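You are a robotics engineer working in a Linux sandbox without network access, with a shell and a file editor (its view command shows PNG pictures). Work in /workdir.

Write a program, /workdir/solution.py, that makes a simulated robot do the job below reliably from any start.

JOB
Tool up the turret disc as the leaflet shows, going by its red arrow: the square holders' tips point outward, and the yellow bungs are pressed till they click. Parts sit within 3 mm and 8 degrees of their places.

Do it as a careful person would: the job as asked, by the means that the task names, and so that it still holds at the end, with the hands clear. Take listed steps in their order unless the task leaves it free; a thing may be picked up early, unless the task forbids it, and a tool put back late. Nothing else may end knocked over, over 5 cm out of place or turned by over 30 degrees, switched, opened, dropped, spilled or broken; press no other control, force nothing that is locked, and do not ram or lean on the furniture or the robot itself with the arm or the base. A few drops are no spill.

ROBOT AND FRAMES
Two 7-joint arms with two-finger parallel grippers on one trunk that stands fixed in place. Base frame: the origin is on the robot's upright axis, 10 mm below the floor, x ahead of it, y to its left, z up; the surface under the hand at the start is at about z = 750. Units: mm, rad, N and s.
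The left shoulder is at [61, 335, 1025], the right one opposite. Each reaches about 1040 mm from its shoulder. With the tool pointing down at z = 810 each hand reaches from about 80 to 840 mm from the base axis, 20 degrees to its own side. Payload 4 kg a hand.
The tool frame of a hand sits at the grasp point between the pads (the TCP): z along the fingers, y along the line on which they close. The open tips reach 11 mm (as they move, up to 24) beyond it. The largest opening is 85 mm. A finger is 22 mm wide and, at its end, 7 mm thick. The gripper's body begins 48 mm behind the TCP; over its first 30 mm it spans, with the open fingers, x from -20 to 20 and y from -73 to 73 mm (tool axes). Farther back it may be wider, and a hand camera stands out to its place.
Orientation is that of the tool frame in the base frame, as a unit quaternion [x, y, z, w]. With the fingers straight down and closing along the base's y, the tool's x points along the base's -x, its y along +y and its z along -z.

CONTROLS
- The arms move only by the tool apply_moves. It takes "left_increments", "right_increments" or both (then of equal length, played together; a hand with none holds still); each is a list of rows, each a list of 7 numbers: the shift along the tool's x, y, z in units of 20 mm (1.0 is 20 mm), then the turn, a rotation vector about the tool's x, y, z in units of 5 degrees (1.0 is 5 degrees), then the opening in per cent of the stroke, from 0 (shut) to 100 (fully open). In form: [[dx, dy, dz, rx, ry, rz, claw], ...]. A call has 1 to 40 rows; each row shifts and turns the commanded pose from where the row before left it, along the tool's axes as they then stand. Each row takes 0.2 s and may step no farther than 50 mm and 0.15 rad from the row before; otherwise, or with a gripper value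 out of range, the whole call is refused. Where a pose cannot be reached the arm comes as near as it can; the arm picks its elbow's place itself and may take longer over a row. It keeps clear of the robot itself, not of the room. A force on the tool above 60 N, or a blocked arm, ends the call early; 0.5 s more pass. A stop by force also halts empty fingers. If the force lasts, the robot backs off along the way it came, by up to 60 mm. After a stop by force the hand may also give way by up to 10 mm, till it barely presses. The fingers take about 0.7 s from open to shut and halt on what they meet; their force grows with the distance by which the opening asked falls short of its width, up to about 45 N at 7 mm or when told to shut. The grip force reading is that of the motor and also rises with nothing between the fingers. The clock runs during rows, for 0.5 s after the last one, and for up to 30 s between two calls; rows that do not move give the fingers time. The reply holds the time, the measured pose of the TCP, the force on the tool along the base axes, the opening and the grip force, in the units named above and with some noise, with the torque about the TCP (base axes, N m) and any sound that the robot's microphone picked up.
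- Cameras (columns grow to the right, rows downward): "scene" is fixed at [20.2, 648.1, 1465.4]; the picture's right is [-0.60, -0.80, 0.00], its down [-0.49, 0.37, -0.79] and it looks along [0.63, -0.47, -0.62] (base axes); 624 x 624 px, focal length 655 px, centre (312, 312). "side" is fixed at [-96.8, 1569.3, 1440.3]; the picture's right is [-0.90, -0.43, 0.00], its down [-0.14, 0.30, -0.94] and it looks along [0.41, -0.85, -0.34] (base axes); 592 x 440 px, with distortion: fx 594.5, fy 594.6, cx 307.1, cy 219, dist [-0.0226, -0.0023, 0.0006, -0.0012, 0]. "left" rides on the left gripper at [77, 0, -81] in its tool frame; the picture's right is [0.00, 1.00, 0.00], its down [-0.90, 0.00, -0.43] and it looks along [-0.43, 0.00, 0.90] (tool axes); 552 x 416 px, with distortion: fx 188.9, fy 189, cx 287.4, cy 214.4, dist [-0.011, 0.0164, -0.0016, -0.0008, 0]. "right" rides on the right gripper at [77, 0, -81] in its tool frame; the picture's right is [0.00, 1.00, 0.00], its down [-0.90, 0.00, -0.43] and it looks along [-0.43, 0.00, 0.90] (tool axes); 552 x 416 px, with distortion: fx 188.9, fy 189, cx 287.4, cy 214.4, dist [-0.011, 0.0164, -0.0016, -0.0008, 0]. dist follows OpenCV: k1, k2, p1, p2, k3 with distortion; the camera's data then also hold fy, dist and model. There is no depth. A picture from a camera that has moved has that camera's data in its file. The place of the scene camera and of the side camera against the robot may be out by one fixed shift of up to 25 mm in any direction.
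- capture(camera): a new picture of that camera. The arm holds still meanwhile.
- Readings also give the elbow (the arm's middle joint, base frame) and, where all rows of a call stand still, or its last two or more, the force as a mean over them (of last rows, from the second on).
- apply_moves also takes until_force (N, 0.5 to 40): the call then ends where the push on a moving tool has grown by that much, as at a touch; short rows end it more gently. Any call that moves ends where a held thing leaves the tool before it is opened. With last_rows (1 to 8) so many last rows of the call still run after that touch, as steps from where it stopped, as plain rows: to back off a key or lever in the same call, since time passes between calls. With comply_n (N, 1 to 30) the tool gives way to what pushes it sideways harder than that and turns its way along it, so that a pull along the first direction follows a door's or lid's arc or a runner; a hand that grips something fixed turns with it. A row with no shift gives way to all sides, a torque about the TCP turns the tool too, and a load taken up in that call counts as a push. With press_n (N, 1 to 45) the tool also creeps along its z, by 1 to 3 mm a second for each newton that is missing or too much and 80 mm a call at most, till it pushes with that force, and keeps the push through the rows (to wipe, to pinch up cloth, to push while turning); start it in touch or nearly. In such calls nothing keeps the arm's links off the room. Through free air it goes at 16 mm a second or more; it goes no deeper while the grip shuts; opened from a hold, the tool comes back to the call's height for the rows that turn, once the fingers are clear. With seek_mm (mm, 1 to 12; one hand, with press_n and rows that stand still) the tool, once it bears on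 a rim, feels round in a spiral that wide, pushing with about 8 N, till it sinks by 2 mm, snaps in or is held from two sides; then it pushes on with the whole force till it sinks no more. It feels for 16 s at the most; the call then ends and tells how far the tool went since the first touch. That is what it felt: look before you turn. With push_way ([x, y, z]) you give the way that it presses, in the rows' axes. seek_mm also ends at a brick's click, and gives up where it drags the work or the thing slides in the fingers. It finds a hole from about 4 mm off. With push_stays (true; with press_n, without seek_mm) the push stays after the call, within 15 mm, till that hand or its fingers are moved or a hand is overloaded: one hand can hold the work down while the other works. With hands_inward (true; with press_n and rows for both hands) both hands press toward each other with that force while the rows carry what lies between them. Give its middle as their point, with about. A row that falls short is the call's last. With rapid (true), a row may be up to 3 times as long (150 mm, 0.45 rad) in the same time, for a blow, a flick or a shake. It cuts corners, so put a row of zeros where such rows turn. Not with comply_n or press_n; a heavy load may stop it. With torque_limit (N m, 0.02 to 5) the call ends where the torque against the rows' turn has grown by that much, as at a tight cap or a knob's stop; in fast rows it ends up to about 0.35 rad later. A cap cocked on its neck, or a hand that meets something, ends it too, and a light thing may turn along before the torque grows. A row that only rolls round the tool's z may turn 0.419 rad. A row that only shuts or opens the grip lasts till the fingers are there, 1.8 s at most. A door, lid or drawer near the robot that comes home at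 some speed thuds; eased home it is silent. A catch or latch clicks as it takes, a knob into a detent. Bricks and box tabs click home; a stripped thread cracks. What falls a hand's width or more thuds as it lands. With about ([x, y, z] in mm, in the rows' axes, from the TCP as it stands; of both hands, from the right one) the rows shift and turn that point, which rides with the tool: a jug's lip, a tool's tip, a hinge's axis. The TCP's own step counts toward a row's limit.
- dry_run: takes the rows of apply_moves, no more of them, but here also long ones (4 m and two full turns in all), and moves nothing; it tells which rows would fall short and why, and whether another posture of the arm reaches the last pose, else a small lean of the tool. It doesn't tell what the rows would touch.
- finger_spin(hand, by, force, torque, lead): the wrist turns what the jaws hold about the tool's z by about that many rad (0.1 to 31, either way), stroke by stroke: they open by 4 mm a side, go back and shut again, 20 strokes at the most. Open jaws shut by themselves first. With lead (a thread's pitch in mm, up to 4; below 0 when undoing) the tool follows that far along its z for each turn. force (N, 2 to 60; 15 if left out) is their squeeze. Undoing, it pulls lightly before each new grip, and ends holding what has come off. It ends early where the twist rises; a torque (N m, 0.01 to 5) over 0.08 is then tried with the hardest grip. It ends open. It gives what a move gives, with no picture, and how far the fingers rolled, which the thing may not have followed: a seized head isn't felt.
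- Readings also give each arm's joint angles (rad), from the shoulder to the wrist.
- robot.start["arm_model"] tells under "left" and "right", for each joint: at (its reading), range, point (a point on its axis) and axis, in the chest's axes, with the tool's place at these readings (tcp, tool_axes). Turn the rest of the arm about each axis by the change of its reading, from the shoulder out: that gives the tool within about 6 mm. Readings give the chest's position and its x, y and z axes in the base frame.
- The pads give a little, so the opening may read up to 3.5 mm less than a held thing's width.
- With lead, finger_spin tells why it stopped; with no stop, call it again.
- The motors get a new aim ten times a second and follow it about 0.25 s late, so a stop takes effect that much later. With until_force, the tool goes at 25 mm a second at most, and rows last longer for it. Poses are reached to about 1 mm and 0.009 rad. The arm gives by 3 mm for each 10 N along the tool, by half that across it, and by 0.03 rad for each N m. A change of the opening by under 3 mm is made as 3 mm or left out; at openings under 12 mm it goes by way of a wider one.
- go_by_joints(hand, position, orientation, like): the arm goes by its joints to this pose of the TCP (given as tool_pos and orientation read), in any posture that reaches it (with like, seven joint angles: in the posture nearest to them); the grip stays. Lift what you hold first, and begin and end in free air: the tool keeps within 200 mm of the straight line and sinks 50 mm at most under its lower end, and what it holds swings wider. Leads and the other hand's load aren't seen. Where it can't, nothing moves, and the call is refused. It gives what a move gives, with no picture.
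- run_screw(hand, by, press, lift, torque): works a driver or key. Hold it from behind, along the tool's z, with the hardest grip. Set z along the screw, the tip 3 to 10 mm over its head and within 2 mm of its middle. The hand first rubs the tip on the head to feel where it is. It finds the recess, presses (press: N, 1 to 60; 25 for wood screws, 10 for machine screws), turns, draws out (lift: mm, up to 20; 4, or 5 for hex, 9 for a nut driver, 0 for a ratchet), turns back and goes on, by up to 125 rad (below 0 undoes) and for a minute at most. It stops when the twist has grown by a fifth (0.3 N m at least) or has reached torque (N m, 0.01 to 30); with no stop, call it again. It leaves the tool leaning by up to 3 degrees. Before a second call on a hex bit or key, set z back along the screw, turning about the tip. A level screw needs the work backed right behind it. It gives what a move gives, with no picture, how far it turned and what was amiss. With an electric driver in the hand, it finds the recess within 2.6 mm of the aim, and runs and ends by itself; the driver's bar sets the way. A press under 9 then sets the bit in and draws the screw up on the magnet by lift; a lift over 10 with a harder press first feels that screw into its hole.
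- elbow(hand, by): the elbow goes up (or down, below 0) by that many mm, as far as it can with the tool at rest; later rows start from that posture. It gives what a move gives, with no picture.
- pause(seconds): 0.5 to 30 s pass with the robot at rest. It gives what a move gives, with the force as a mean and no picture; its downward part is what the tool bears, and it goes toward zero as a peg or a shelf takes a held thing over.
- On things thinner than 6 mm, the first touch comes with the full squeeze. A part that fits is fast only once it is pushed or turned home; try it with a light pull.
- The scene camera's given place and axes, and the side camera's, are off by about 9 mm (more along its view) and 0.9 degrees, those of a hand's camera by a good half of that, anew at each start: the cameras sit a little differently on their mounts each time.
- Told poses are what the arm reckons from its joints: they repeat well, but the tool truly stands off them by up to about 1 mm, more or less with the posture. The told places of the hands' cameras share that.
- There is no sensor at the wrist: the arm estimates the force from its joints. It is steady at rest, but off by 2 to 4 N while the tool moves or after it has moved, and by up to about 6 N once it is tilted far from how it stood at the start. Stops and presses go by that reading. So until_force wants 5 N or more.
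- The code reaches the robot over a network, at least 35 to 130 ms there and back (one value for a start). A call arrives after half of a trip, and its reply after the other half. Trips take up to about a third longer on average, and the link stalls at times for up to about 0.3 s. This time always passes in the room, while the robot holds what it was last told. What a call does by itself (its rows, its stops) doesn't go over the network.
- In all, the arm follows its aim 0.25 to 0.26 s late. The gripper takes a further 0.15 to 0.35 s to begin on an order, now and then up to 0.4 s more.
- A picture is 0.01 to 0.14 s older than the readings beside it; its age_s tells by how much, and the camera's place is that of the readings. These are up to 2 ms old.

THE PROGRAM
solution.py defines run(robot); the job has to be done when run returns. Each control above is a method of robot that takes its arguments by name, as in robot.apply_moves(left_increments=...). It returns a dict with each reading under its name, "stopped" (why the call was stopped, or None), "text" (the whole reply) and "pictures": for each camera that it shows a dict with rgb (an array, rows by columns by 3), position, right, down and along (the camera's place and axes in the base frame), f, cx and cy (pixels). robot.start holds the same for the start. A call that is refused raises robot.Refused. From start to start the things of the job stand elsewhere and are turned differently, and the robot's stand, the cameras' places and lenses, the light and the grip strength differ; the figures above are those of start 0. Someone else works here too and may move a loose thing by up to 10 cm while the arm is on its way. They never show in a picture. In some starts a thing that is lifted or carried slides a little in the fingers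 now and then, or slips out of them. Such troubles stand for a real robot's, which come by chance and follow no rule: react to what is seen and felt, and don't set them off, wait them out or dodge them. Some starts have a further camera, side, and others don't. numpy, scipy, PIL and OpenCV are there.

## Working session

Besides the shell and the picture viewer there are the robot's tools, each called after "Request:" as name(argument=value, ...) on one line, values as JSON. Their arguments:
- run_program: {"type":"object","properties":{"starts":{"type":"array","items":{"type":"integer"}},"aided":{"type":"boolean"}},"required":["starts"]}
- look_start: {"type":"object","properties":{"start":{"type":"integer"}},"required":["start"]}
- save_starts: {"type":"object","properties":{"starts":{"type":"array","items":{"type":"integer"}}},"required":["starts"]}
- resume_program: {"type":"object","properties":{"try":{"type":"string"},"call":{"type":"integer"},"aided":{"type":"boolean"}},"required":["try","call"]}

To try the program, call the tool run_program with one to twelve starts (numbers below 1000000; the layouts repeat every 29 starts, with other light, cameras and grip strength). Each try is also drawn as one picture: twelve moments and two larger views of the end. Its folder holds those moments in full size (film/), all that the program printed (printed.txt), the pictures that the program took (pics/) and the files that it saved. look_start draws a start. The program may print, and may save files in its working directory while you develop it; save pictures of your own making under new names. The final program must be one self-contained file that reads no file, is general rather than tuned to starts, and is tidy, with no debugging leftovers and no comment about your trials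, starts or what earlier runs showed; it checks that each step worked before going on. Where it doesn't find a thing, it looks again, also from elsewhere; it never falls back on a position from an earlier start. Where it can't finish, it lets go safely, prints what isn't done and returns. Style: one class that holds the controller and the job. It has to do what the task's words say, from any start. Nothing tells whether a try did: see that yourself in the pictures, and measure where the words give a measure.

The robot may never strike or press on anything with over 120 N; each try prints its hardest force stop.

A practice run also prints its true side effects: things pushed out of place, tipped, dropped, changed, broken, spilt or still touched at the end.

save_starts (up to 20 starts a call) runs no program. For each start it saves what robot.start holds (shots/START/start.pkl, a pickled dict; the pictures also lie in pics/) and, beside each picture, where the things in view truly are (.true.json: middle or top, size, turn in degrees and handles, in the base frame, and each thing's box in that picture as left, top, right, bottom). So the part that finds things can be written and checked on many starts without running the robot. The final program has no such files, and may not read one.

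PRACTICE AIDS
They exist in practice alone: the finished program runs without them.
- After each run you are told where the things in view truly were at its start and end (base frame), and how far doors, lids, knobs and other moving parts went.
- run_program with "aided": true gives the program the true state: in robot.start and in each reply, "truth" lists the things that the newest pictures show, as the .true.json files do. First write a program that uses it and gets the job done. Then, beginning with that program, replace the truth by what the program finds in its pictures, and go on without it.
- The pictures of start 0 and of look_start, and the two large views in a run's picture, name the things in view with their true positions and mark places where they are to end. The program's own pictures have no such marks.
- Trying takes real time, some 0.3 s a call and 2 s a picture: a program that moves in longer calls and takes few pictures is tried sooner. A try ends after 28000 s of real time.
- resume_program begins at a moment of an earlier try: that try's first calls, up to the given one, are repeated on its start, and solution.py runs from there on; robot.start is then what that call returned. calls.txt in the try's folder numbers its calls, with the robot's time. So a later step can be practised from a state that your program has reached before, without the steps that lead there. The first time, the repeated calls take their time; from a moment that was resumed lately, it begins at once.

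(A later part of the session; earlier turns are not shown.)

View /workdir/tmp/m0.png

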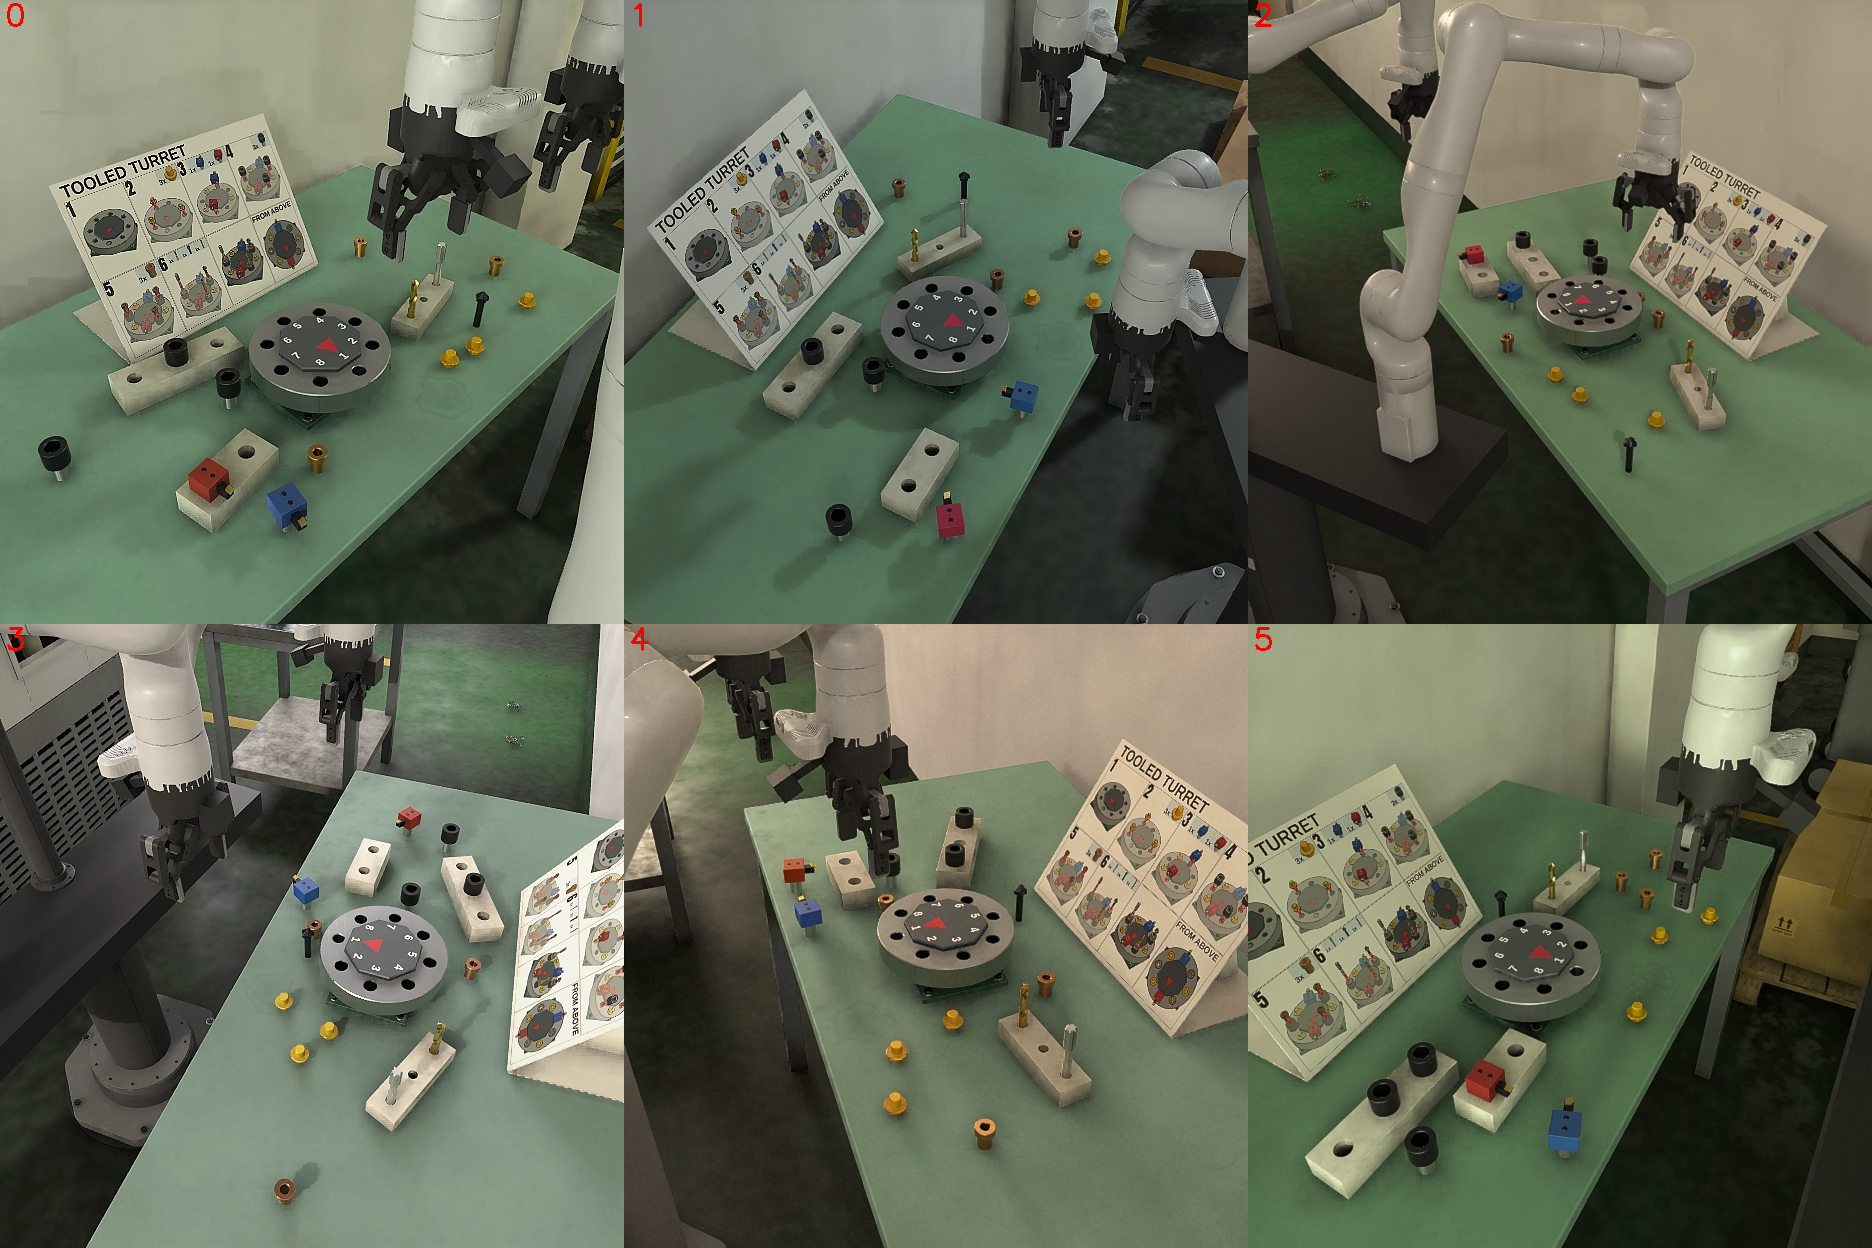

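View /workdir/tmp/m6.png

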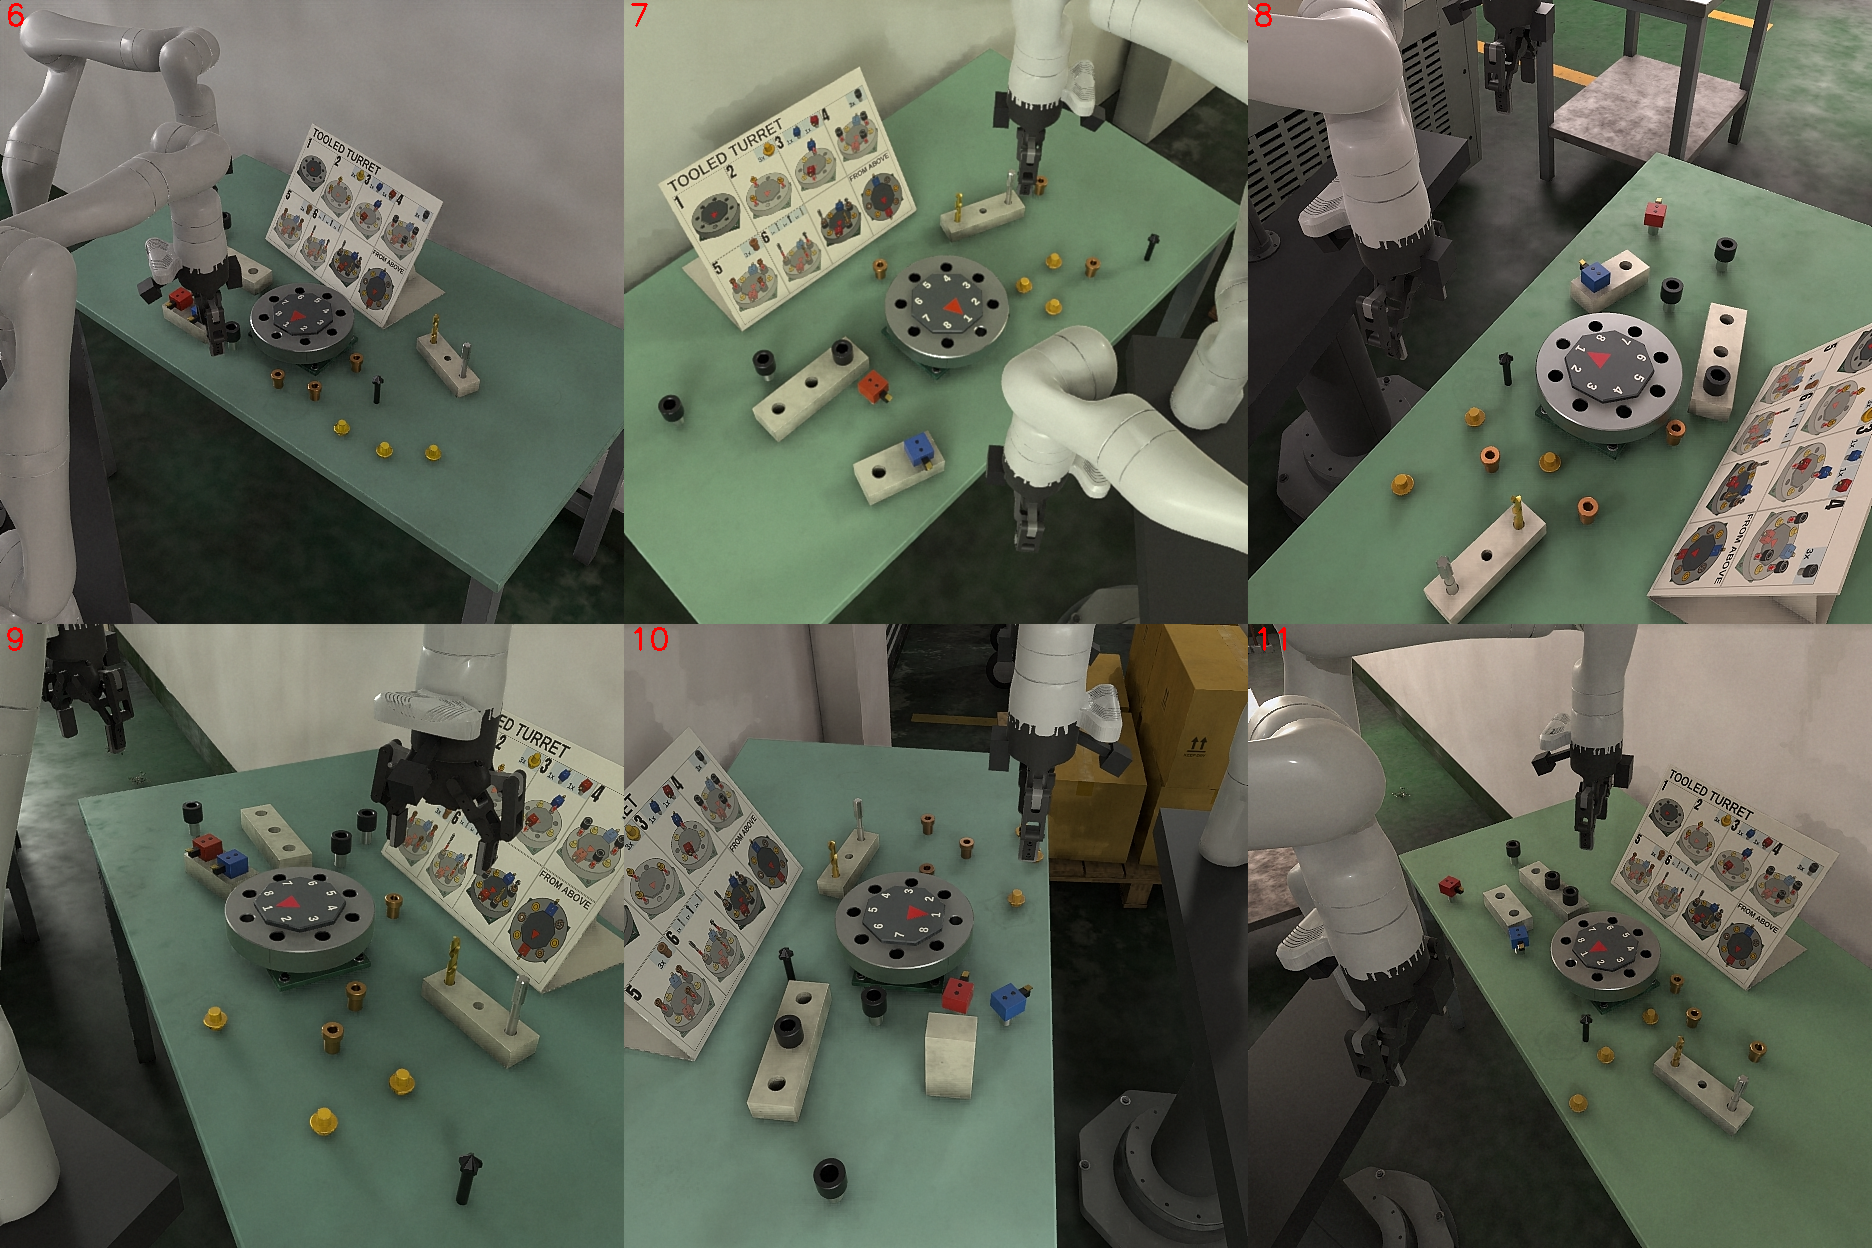

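```bash
cd /workdir; cat > tmp/truth.py <<'E'
import json,glob,pickle,numpy as np
def things(s):
    out={}
    for f in glob.glob(f'/workdir/shots/{s}/pics/*.true.json'):
        for t in json.load(open(f))['things']:
            out[(t['name'],tuple(t.get('centre',t.get('top',[]))))]=t
    return list(out.values())
E
python3 -c "
import sys; sys.path.insert(0,'tmp')
from truth import *
from collections import defaultdict
D=defaultdict(list)
for s in range(40):
    T=things(s)
    st=pickle.load(open(f'shots/{s}/start.pkl','rb'))
    print(s,len(T),st['left_tool_pos'],st['right_tool_pos'],st['chest position'],st['pictures']['left']['f'],st['pictures']['left']['rgb'].shape,[ (t['name'],t['tilt']) for t in T if t['tilt']], min(t['foot_top_z'][0] for t in T))
    for t in T: D[t['name']].append(t['centre']+t['size']+[t['yaw']]+t['foot_top_z'])
np.set_printoptions(linewidth=200,suppress=True)
for k,v in D.items():
    v=np.array(v); print(k,len(v)); print('  ',v.min(0)); print('  ',v.max(0))
"
```

```text
0 16 [416.7, 194.6, 1117.3] [447.8, -103.6, 1089.8] [0.0, -0.3, 1024.6] 188.9 (416, 552, 3) [] 750.0
1 16 [373.6, -42.9, 1000.7] [414.0, -471.1, 1096.9] [-0.1, 0.2, 1024.7] 188.9 (416, 552, 3) [] 732.0
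2 16 [540.1, -58.8, 1079.8] [450.5, -602.6, 1041.5] [0.1, -0.1, 1024.9] 188.9 (416, 552, 3) [] 744.0
3 16 [451.7, 301.5, 1057.5] [445.8, -114.1, 1056.4] [-0.1, -0.1, 1024.8] 188.9 (416, 552, 3) [] 734.0
4 16 [451.7, 85.7, 1089.4] [464.8, -282.3, 1102.7] [0.1, -0.0, 1025.1] 188.9 (416, 552, 3) [] 743.0
5 16 [376.1, -1.4, 1052.5] [484.2, -429.9, 1012.0] [-0.2, 0.1, 1025.0] 188.9 (416, 552, 3) [] 738.0
6 16 [445.3, 311.6, 1072.6] [374.5, -35.7, 1097.8] [0.1, 0.0, 1024.7] 188.9 (416, 552, 3) [] 743.0
7 16 [375.7, -14.7, 1031.9] [394.8, -494.9, 1118.1] [0.0, -0.1, 1024.8] 188.9 (416, 552, 3) [] 741.0
8 16 [442.8, 124.4, 1087.9] [476.7, -260.1, 1016.3] [0.1, 0.0, 1024.9] 188.9 (416, 552, 3) [] 734.0
9 16 [453.5, -78.2, 1037.4] [454.3, -582.0, 1034.3] [-0.1, -0.2, 1024.9] 188.9 (416, 552, 3) [] 745.0
10 16 [453.3, 74.5, 1050.9] [463.3, -284.0, 1019.9] [-0.0, 0.1, 1024.7] 188.9 (416, 552, 3) [('short nylon block', 90)] 748.0
11 16 [455.7, 512.6, 1075.7] [370.1, 67.7, 1072.5] [-0.1, 0.1, 1024.8] 188.9 (416, 552, 3) [] 739.0
12 16 [447.9, 102.1, 1065.7] [414.1, -353.2, 1122.0] [-0.0, -0.0, 1024.5] 188.9 (416, 552, 3) [] 747.0
13 16 [453.1, -77.5, 1058.1] [411.2, -581.3, 1106.3] [-0.1, 0.0, 1024.8] 188.9 (416, 552, 3) [('long nylon block', 180)] 736.0
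14 16 [505.0, 373.0, 1009.9] [451.8, -84.5, 1098.4] [-0.2, 0.1, 1024.8] 188.9 (416, 552, 3) [('short nylon block', 90)] 734.0
15 16 [376.5, -9.3, 1024.4] [206.9, -781.1, 1028.4] [0.0, 0.0, 1024.7] 188.9 (416, 552, 3) [] 738.0
16 15 [449.5, 96.1, 1083.4] [404.3, -219.3, 1111.5] [0.0, -0.0, 1024.9] 188.9 (416, 552, 3) [] 740.0
17 16 [429.0, 165.1, 1054.5] [403.1, -221.0, 1113.6] [-0.1, -0.1, 1024.8] 188.9 (416, 552, 3) [] 743.0
18 16 [428.8, 165.9, 1092.7] [458.1, -293.5, 1094.6] [-0.0, -0.0, 1024.7] 188.9 (416, 552, 3) [] 740.0
19 16 [503.3, 204.8, 1056.8] [484.4, -246.2, 1070.3] [0.1, -0.0, 1024.8] 188.9 (416, 552, 3) [] 735.0
20 16 [454.3, 69.8, 1050.9] [525.8, -406.1, 1032.9] [0.1, -0.0, 1024.7] 188.9 (416, 552, 3) [] 745.0
21 16 [375.5, 19.3, 1012.2] [480.1, -403.6, 1012.6] [-0.2, 0.1, 1024.9] 188.9 (416, 552, 3) [] 735.0
22 16 [425.1, 460.8, 1073.5] [376.3, -11.6, 1054.8] [-0.0, 0.1, 1024.8] 188.9 (416, 552, 3) [('short nylon block', 180)] 731.0
23 16 [447.5, 308.6, 1068.7] [446.6, -106.6, 1108.0] [0.0, -0.1, 1025.0] 188.9 (416, 552, 3) [] 739.0
24 16 [427.7, 168.6, 1097.8] [507.6, -193.7, 1038.2] [-0.2, -0.1, 1024.9] 188.9 (416, 552, 3) [] 741.0
25 16 [494.2, 226.6, 1065.4] [516.8, -168.1, 1018.6] [0.1, -0.0, 1024.9] 188.9 (416, 552, 3) [] 741.0
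26 16 [452.0, -79.3, 1098.1] [380.2, -476.7, 1091.0] [0.1, -0.1, 1024.7] 188.9 (416, 552, 3) [('short nylon block', 90)] 734.0
27 16 [447.8, 105.3, 1078.6] [456.3, -294.9, 1022.0] [-0.2, -0.2, 1024.9] 188.9 (416, 552, 3) [] 743.0
28 16 [438.3, 138.9, 1052.5] [489.2, -236.8, 1061.0] [0.1, 0.1, 1024.7] 188.9 (416, 552, 3) [('long nylon block', 90)] 744.0
29 16 [401.3, 225.0, 1124.9] [428.2, -169.9, 1058.1] [-0.1, -0.1, 1024.7] 188.9 (416, 552, 3) [] 750.0
30 16 [373.8, -42.0, 1094.9] [344.8, -496.8, 1069.3] [0.1, -0.0, 1024.8] 188.9 (416, 552, 3) [] 732.0
31 16 [537.7, -77.3, 1028.5] [449.6, -603.4, 1032.5] [-0.0, -0.1, 1024.9] 188.9 (416, 552, 3) [] 744.0
32 16 [477.1, 259.0, 1056.1] [443.1, -125.0, 1096.7] [-0.0, -0.0, 1024.8] 188.9 (416, 552, 3) [] 734.0
33 16 [444.5, 116.8, 1051.3] [490.4, -304.9, 1018.9] [0.1, -0.0, 1024.8] 188.9 (416, 552, 3) [] 743.0
34 16 [374.1, 38.6, 1053.7] [440.2, -446.5, 1072.4] [-0.1, -0.1, 1024.7] 188.9 (416, 552, 3) [] 738.0
35 16 [513.2, 359.6, 1012.4] [374.1, -41.3, 1024.9] [0.1, 0.1, 1024.8] 188.9 (416, 552, 3) [] 743.0
36 16 [543.2, -12.4, 1061.9] [417.4, -467.7, 1102.1] [0.0, 0.1, 1024.9] 188.9 (416, 552, 3) [] 741.0
37 16 [437.0, 142.9, 1056.5] [458.5, -292.2, 1095.0] [-0.1, -0.0, 1024.8] 188.9 (416, 552, 3) [] 734.0
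38 16 [534.9, -96.8, 1018.5] [412.2, -540.7, 1078.9] [0.0, 0.0, 1024.9] 188.9 (416, 552, 3) [] 745.0
39 16 [446.5, 107.0, 1050.4] [390.2, -244.5, 1112.0] [0.1, 0.1, 1024.9] 188.9 (416, 552, 3) [('short nylon block', 90)] 748.0
roughing holder 40
   [ 102. -285.  760.   59.   36.   58. -179.  731.  789.]
   [735. 630. 787.  59.  36.  58. 176. 758. 816.]
finishing holder 40
   [ 308. -372.  760.   59.   36.   58. -179.  731.  789.]
   [690. 507. 782.  59.  36.  58. 176. 753. 811.]
round holder 120
   [ 182. -592.  761.   36.   36.   60. -178.  731.  791.]
   [955. 811. 788.  36.  36.  60. 180. 758. 818.]
reducing sleeve 120
   [ 236. -813.  748.   27.   27.   34. -173.  731.  765.]
   [849. 499. 767.  27.  27.  34. 171. 750. 784.]
coated drill 40
   [ 290. -710.  785.   12.   12.  100. -151.  736.  835.]
   [870. 314. 805.  12.  12. 100. -30. 755. 854.]
countersink 40
   [ 127. -724.  768.   23.   23.   74. -171.  731.  805.]
   [848. 338. 787.  23.  23.  74. 174. 750. 824.]
reamer 40
   [ 208. -784.  791.   16.   16.  110. -151.  736.  846.]
   [871. 259. 810.  16.  16. 110. -30. 755. 865.]
station bung 120
   [ 119. -694.  744.   30.   30.   27. -168.  731.  758.]
   [758. 413. 763.  30.  30.  27. 179. 750. 777.]
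drill block 25
   [ 249. -747.  747.  159.   50.   30. -151.  732.  762.]
   [803. -76. 765. 159.  50.  30. -68. 750. 780.]
short nylon block 38
   [ 405. -165.  750.  132.   60.   38. -148.  731.  769.]
   [672. 499. 814. 132.  60.  38. 120. 750. 880.]
long nylon block 14
   [ 318. -137.  750.  202.   60.   38. -122.  731.  769.]
   [759. 705. 774. 202.  60.  38.  79. 748. 804.]
turret leaflet 2
   [ 557. -896.  871.  420.  193.  265. -151.  738. 1004.]
   [ 662.  738.  871.  420.  193.  265.  -38.  739. 1004.]
```

Request:
look_start(start=8)

```text
t: 0.0
left_tool_pos: [442.8, 124.4, 1087.9]
left_orientation: [0.0, 1.0, 0.0, 0.0]
left_ft_force: [0.0, 0.0, 0.0]
left_torque: [0.0, 0.0, 0.0]
left_gripper_width: 85.1
left_finger_force: 0.0
left_joint angles: [0.119, 0.342, -0.545, 1.36, 0.176, 1.489, 2.489]
left_elbow: [198.1, 320.0, 1422.1]
right_tool_pos: [476.7, -260.1, 1016.3]
right_orientation: [-0.003, 1.0, 0.001, 0.001]
right_ft_force: [0.0, 0.0, 0.0]
right_torque: [0.0, 0.0, 0.0]
right_gripper_width: 85.1
right_finger_force: 0.0
right_joint angles: [-0.593, 0.592, -1.251, 1.571, 0.567, 1.393, 2.436]
right_elbow: [245.0, -466.0, 1377.1]
chest position: [0.1, 0.0, 1024.9]
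chest axes: [[1.0, 0.0, 0.0], [0.0, 1.0, 0.0], [0.0, 0.0, 1.0]]
pictures: runs/003_start8/pics/000_scene.png, runs/003_start8/pics/000_right.png, runs/003_start8/pics/000_left.png, runs/003_start8/pics/000_side.png
```

View /workdir/runs/003_start8/pics/000_scene.png

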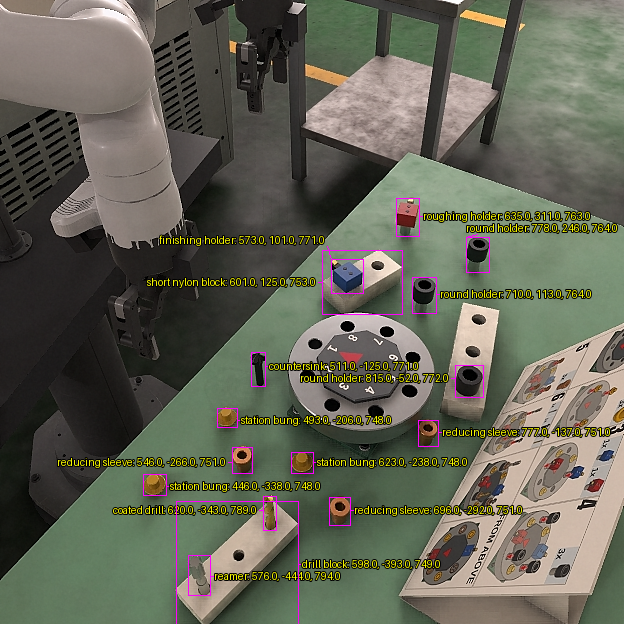

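```bash
cd /workdir; python3 -c "
import cv2,numpy as np
ids=[13,14,15,16,22,26]
ims=[cv2.imread(f'shots/{s}/pics/000_scene.png') for s in ids]
for j,i in enumerate(ims): cv2.putText(i,str(ids[j]),(5,25),0,1,(0,0,255),2)
cv2.imwrite(f'tmp/m.png',np.vstack([np.hstack(ims[:3]),np.hstack(ims[3:])]))
import sys; sys.path.insert(0,'tmp')
from truth import *
# top-down layout plot
W=[]
for s in range(30):
    im=np.full((330,400,3),255,np.uint8)
    P=lambda x,y:(int(200-y/5),int(280-x/5))
    cv2.circle(im,P(0,0),4,(0,0,0),-1)
    for sh in(335,-335): cv2.circle(im,P(61,sh),8,(0,0,0),1); cv2.circle(im,P(61,sh),160,(200,200,200),1)
    col={'roughing':(0,0,255),'finishing':(255,0,0),'round':(0,0,0),'reducing':(30,100,180),'coated':(0,180,180),'countersink':(128,0,128),'reamer':(128,128,128),'station':(0,200,255)}
    for t in things(s):
        c=t['centre']; n=t['name'].split()[0]
        if n in col: cv2.circle(im,P(c[0],c[1]),4,col[n],-1)
        else:
            a=np.radians(t['yaw']); R=np.array([[np.cos(a),-np.sin(a)],[np.sin(a),np.cos(a)]])
            q=(np.array([[1,1],[1,-1],[-1,-1],[-1,1]])*np.array(t['size'][:2])/2)@R.T+c[:2]
            cv2.polylines(im,[np.array([P(*p) for p in q])],True,(0,150,0))
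    cv2.putText(im,str(s),(5,25),0,1,(0,0,255),2); cv2.rectangle(im,(0,0),(399,329),(0,0,0))
    W.append(im)
cv2.imwrite('tmp/lay.png',np.vstack([np.hstack(W[i:i+5]) for i in range(0,30,5)]))
"
```

```text
(no output)
```

View /workdir/tmp/m.png

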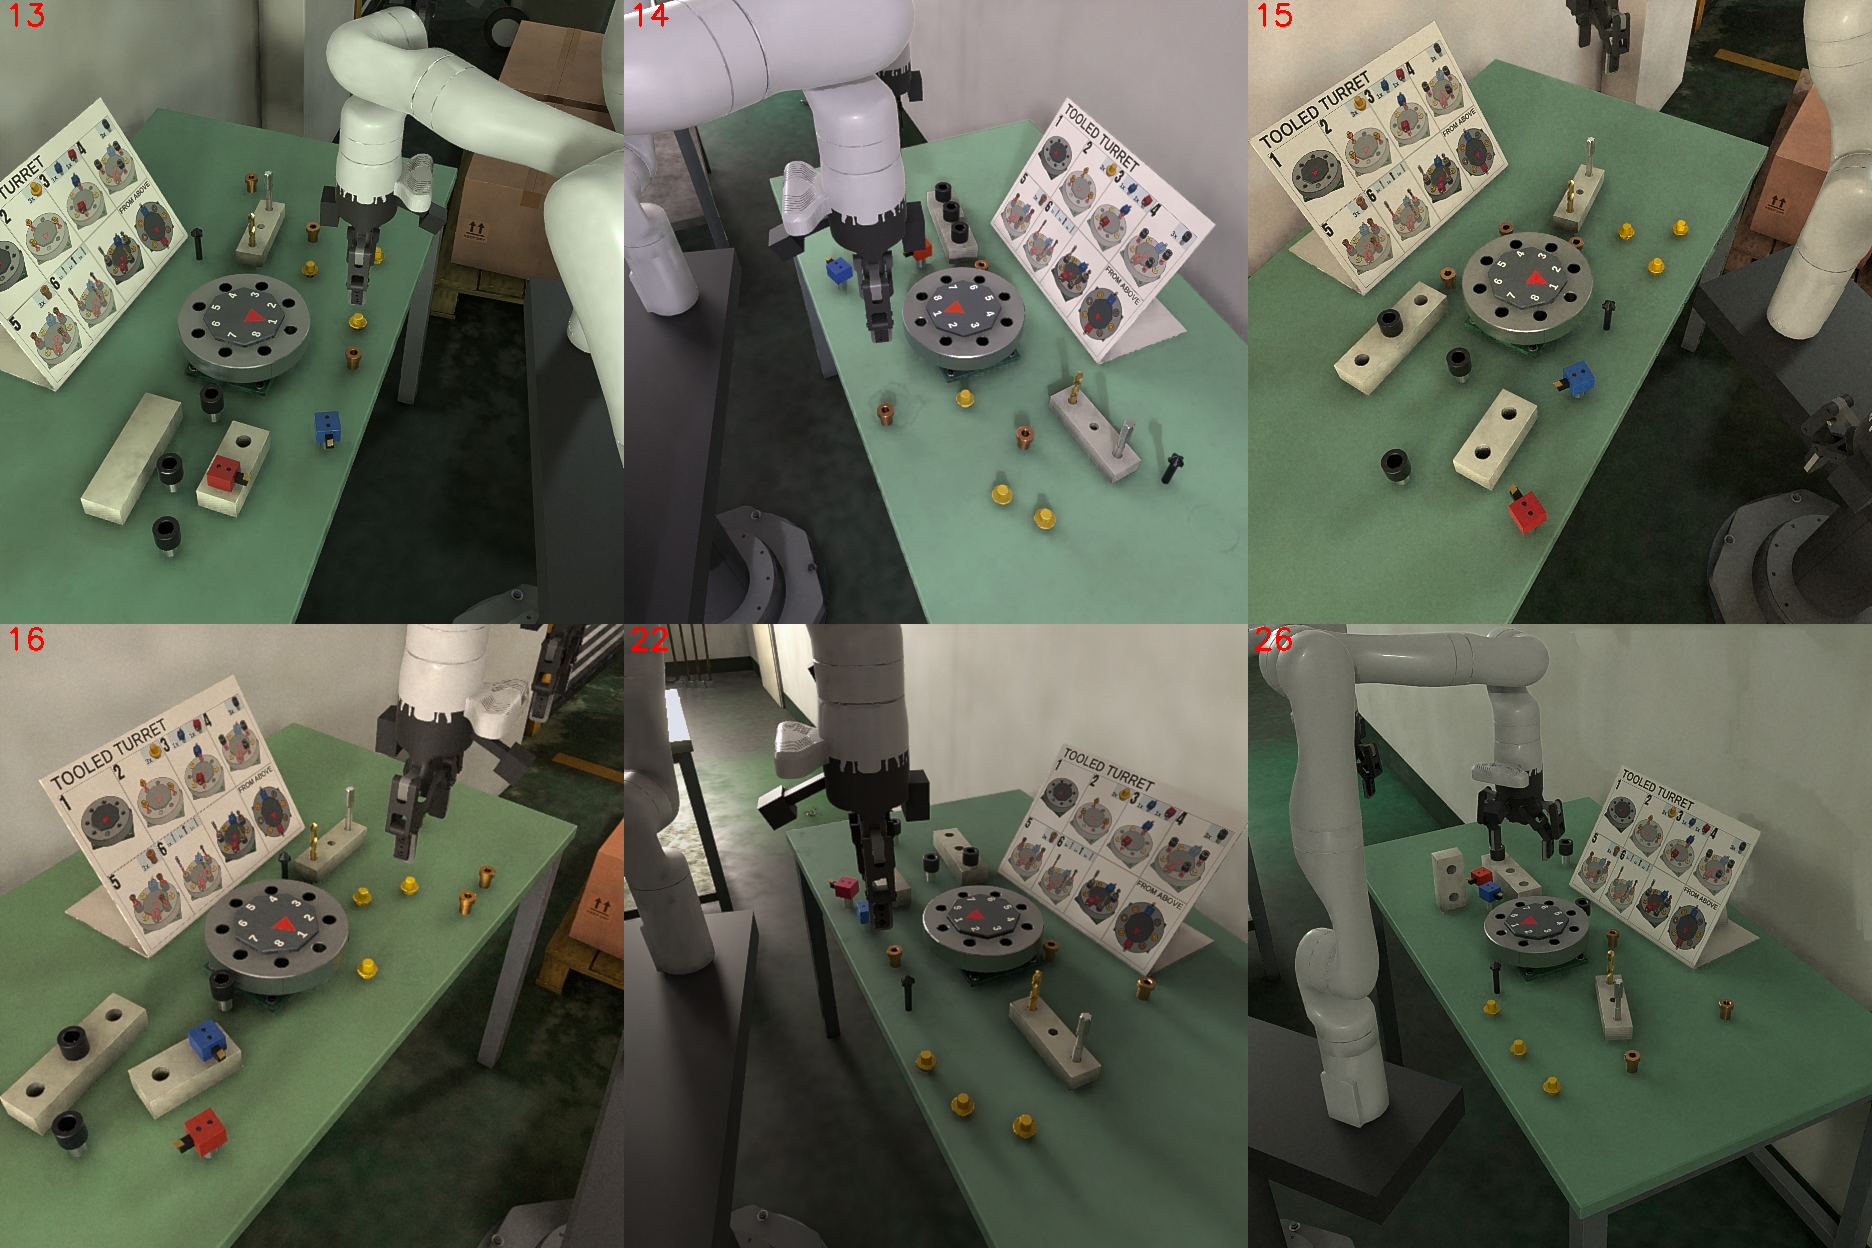

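View /workdir/tmp/lay.png

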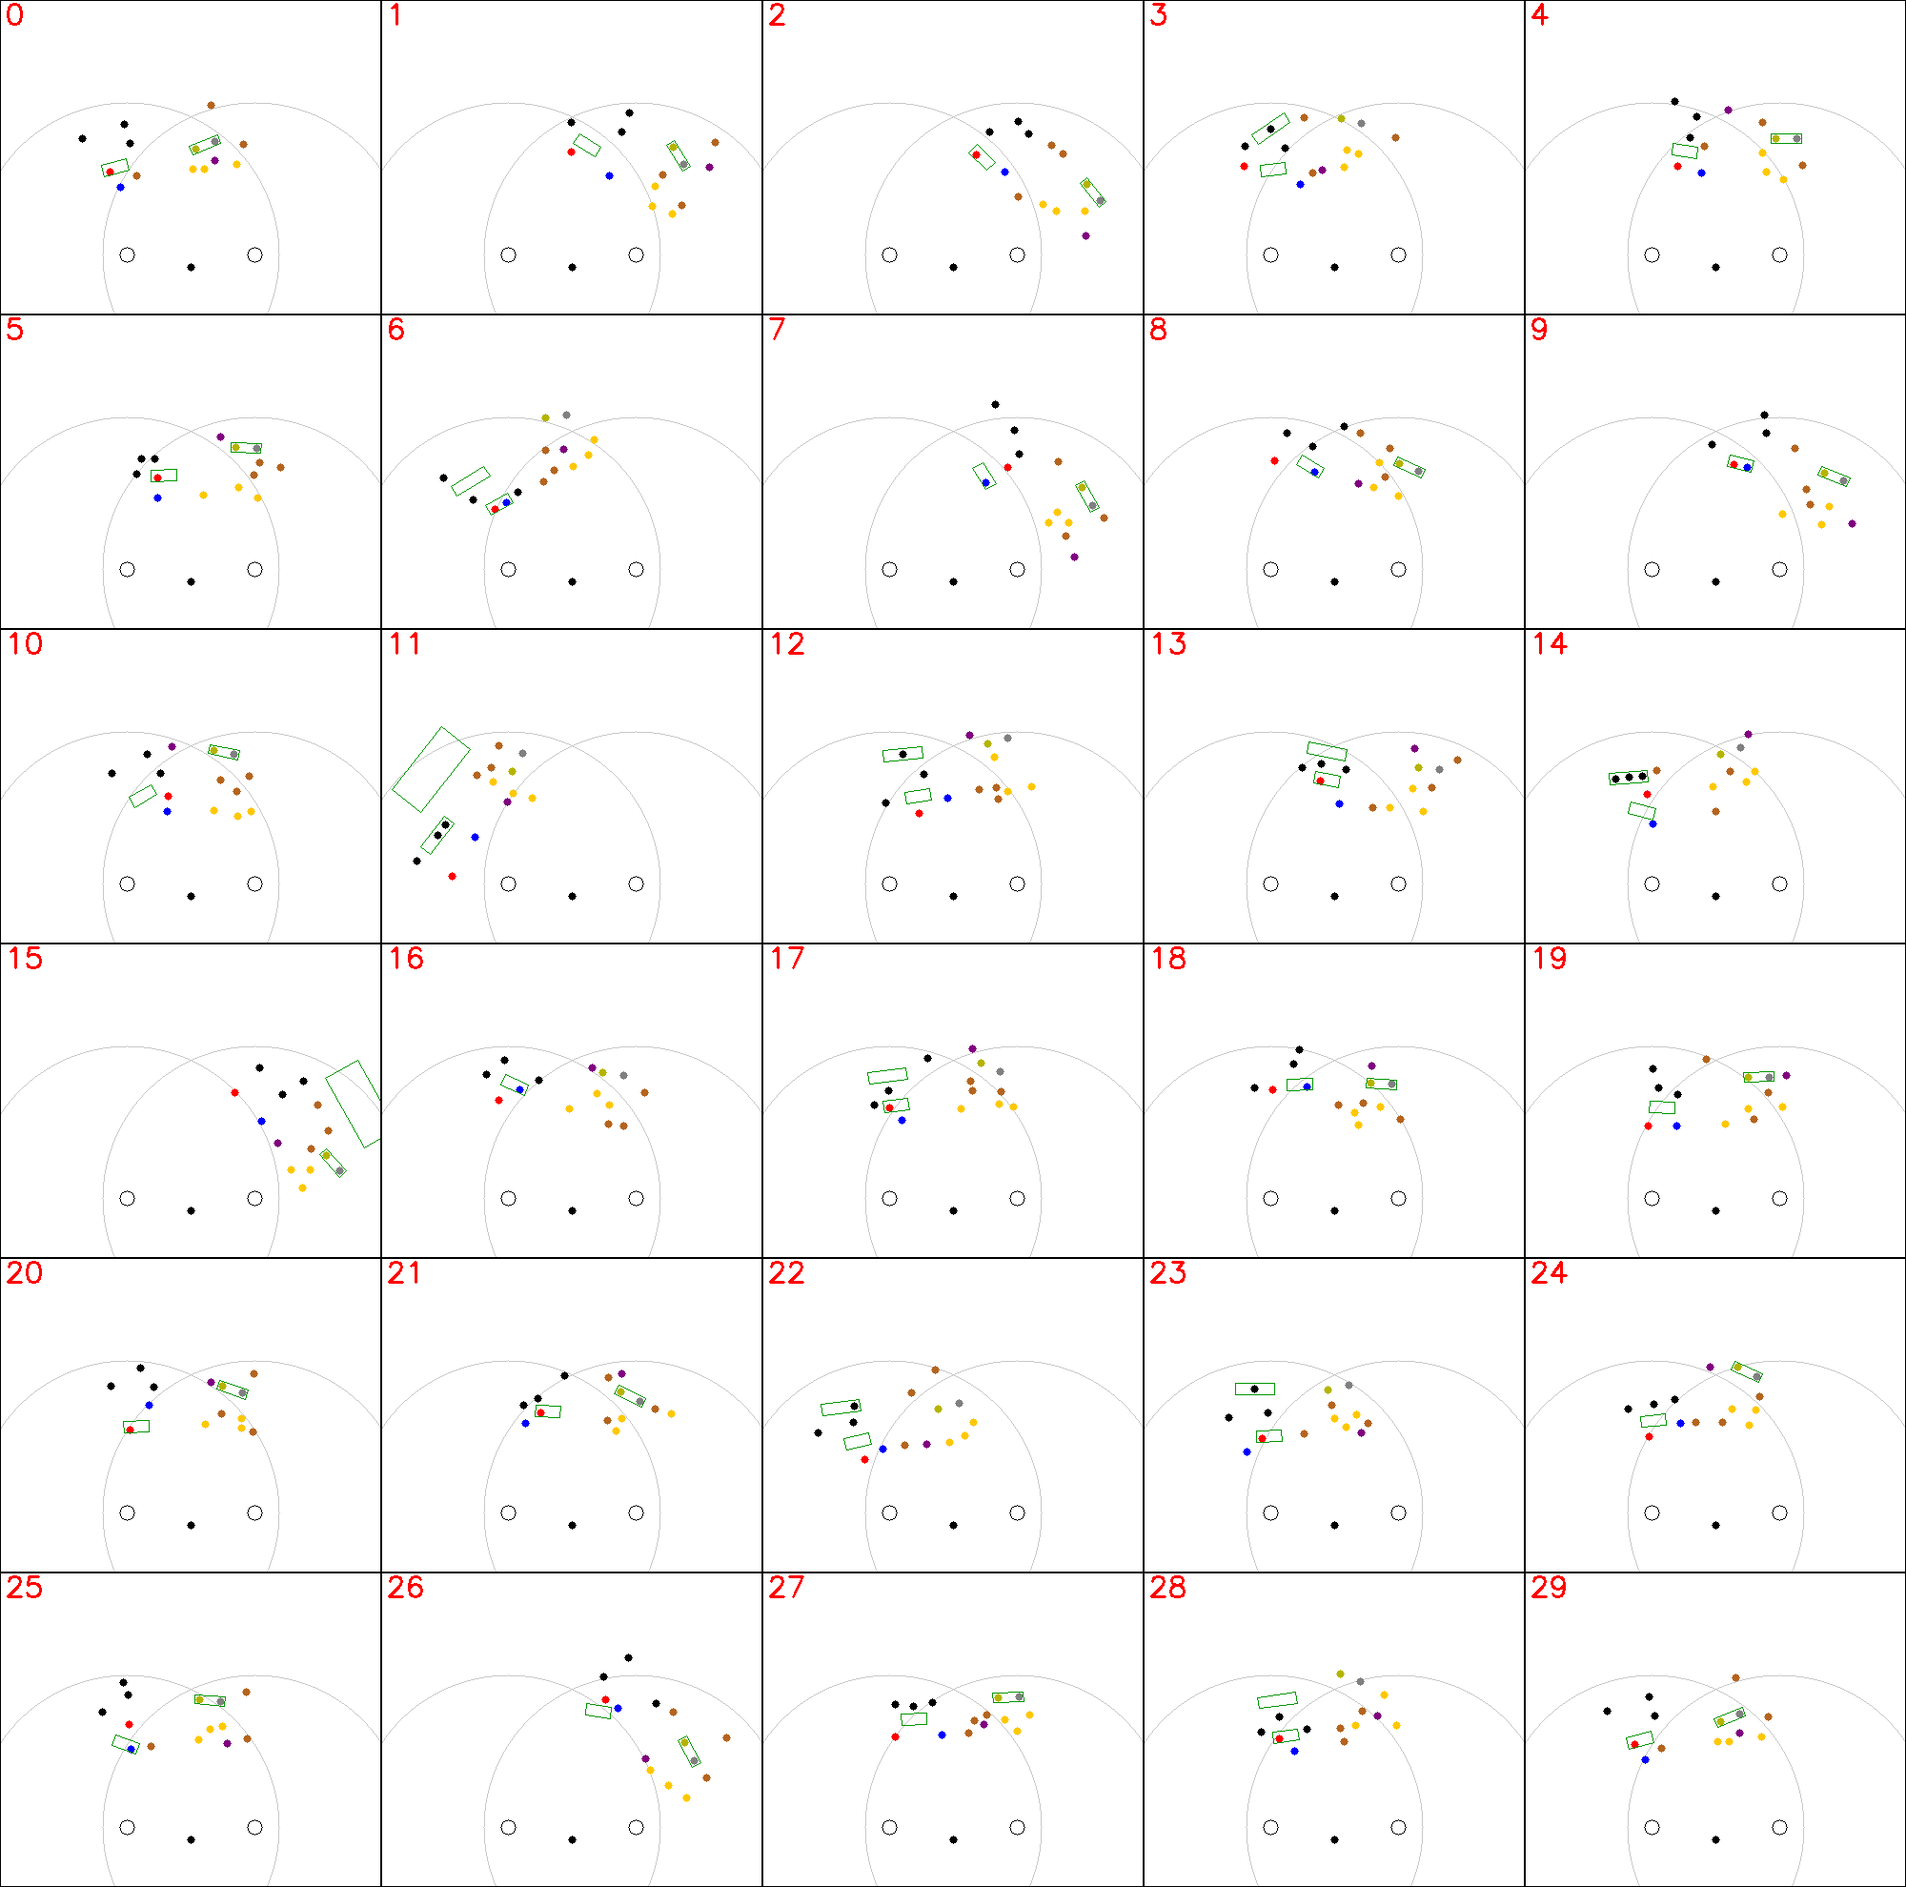

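```bash
cd /workdir; cat > tmp/geo.py <<'E'
import numpy as np, cv2, pickle
from scipy.spatial.transform import Rotation as Rot
def K(p): return np.array([[p['f'],0,p['cx']],[0,p.get('fy',p['f']),p['cy']],[0,0,1.]])
def Rc(p): return np.array([p['right'],p['down'],p['along']],float)
def proj(p,X):
    X=np.asarray(X,float).reshape(-1,3); c=(X-np.array(p['position']))@Rc(p).T
    return cv2.projectPoints(c,np.zeros(3),np.zeros(3),K(p),np.array(p.get('dist',np.zeros(5)),float))[0].reshape(-1,2)
def ray(p,uv):
    n=cv2.undistortPoints(np.array(uv,float).reshape(-1,1,2),K(p),np.array(p.get('dist',np.zeros(5)),float)).reshape(-1,2)
    d=np.c_[n,np.ones(len(n))]@Rc(p); return d/np.linalg.norm(d,axis=1)[:,None]
def tri(obs):
    A=np.zeros((3,3));b=np.zeros(3)
    for p,uv in obs:
        d=ray(p,uv)[0];M=np.eye(3)-np.outer(d,d);A+=M;b+=M@np.array(p['position'])
    return np.linalg.solve(A,b)
def onz(p,uv,z):
    d=ray(p,uv); o=np.array(p['position']); return o+d*((z-o[2])/d[:,2])[:,None]
def start(s): return pickle.load(open(f'/workdir/shots/{s}/start.pkl','rb'))
E
python3 -c "
import sys; sys.path.insert(0,'tmp')
from geo import *
P=start(0)['pictures']
print(tri([(P['scene'],(326,346)),(P['right'],(413,240)),(P['left'],(277,246))]))
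print(onz(P['scene'],[(320,343),(320,381),(319,311),(267,344),(373,345)],840))
print(onz(P['scene'],[(132,363),(317,264)],750), onz(P['scene'],[(50,185),(263,113)],1015))
"
```

```text
[605.8283064  175.49203198 813.53782465]
[[587.75881432 203.54619409 840.        ]
 [525.40453356 251.73067927 840.        ]
 [648.33457928 158.68880857 840.        ]
 [632.48150727 266.25237597 840.        ]
 [537.87218032 145.00755838 840.        ]]
[[812.96234901 410.10955615 750.        ]
 [858.29744774   1.00122731 750.        ]] [[ 949.8376709   428.04316232 1015.        ]
 [ 992.56849287   22.5910188  1015.        ]]
```

```bash
cd /workdir; cat > tmp/base.py <<'E'
import numpy as np, pickle, time
from scipy.spatial.transform import Rotation as Rot
def down(yaw=0., tilt=0., az=0.):
    R=Rot.from_euler('z',yaw,degrees=True).as_matrix()@np.diag([-1.,1,-1])
    a=np.radians(az); ax=np.array([np.sin(a),-np.cos(a),0])
    return Rot.from_rotvec(ax*np.radians(tilt)).as_matrix()@R
class B:
    def __init__(s,robot):
        s.r=robot; s.last=robot.start; s.grip={'left':100,'right':100}; s.shots=[]
    def pose(s,h): return np.array(s.last[h+'_tool_pos']),Rot.from_quat(s.last[h+'_orientation']).as_matrix()
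    def rows(s,h,p,R,step=40,g=None):
        p0,R0=s.pose(h); p=np.array(p,float)
        if g is not None: s.grip[h]=g
        w=Rot.from_matrix(R0.T@R).as_rotvec(); n=int(max(1,np.ceil(np.linalg.norm(p-p0)/step),np.ceil(np.linalg.norm(w)/0.14)))
        out=[]
        for i in range(n):
            Ri=R0@Rot.from_rotvec(w*i/n).as_matrix()
            out.append([*(Ri.T@(p-p0)/n/20),*(np.degrees(w)/n/5),s.grip[h]])
        return [[float(v) for v in r] for r in out]
    def go(s,h,p,R,step=40,g=None,**k):
        rows=s.rows(h,p,R,step,g); t=time.time()
        s.last=s.r.apply_moves(**{h+'_increments':rows},**k)
        q,Q=s.pose(h)
        print('go',h,np.round(p,1),'err',np.round(q-p,1),np.round(Rot.from_matrix(Q@R.T).as_rotvec(),4),s.last['stopped'],s.last['t'],list(s.last.get('pictures',{})),round(time.time()-t,1))
        return s.last
    def cap(s,c,tag=''):
        t=time.time(); r=s.r.capture(camera=c); s.last={**s.last,**r}; p=dict(r['pictures'][c]); p['tag']=tag;p['cam']=c
        p['read']={k:v for k,v in r.items() if k not in('pictures','text')}
        s.shots.append(p); return p
    def save(s): pickle.dump(s.shots,open('shots.pkl','wb'))
E
cat tmp/base.py > solution.py; cat >> solution.py <<'E'
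def run(robot):
    b=B(robot); h='left'
    print([a for a in dir(robot) if not a.startswith('_')])
    r=b.go(h,[640,180,1000],down()); print(r['text']); print(r.keys())
    b.cap(h,'disc'); print(b.last['text'])
    b.go(h,[660,180,900],down()); b.cap(h,'disc')
    b.go(h,[620,180,860],down()); b.cap(h,'disc')
    b.go(h,[640,180,880],down(-60)); b.cap(h,'disc')
    b.go(h,[640,180,880],down(0,15,0)); b.cap(h,'disc')
    b.go(h,[640,180,880],down(0,-15,0)); b.cap(h,'disc')
    b.go(h,[640,180,880],down(0,20,90)); b.cap(h,'disc')
    b.go(h,[640,180,880],down(0,20,-90)); b.cap(h,'disc')
    b.go(h,[700,200,980],down(6,40,6)); b.cap(h,'leaf')
    b.go(h,[800,100,920],down(6,45,6)); b.cap(h,'leaf')
    b.go(h,[790,200,920],down(6,45,6)); b.cap(h,'leaf')
    b.go(h,[780,300,920],down(6,45,6)); b.cap(h,'leaf')
    b.go(h,[830,200,1010],down(6,45,6)); b.cap(h,'leaf')
    b.go(h,[600,300,1000],down()); b.cap(h,'parts')
    b.go(h,[671,566,950],down()); b.cap(h,'parts')
    b.go(h,[671,566,850],down()); b.cap(h,'round')
    b.go(h,[671,566,900],down()); 
    b.go(h,[499,425,900],down()); b.cap(h,'sq')
    b.go(h,[499,425,850],down()); b.cap(h,'sq')
    b.go(h,[416,370,850],down()); b.cap(h,'sq')
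    b.go(h,[477,284,850],down(),g=50); b.cap(h,'sleeve')
    b.go(h,[477,284,900],down(),g=0); b.cap(h,'sleeve')
    b.go(h,[450,450,1000],down(),g=100)
    b.cap('scene');b.cap('side')
    h='right'
    b.go(h,[600,-100,1000],down()); b.cap(h,'parts')
    b.go(h,[620,-80,900],down()); b.cap(h,'parts')
    b.go(h,[540,-241,900],down()); b.cap(h,'parts')
    b.go(h,[540,-241,810],down()); b.cap(h,'bung')
    b.go(h,[500,-241,810],down(0,40,0)); b.cap(h,'bung')
    b.go(h,[500,-100,860],down(0,40,0)); b.cap(h,'tools')
    b.cap('scene');b.cap('side')
    print(robot.dry_run(right_increments=[[-25,0,0,0,0,0,100],[0,0,20,0,0,0,100]]))
    b.save()
E
```

```text
(no output)
```

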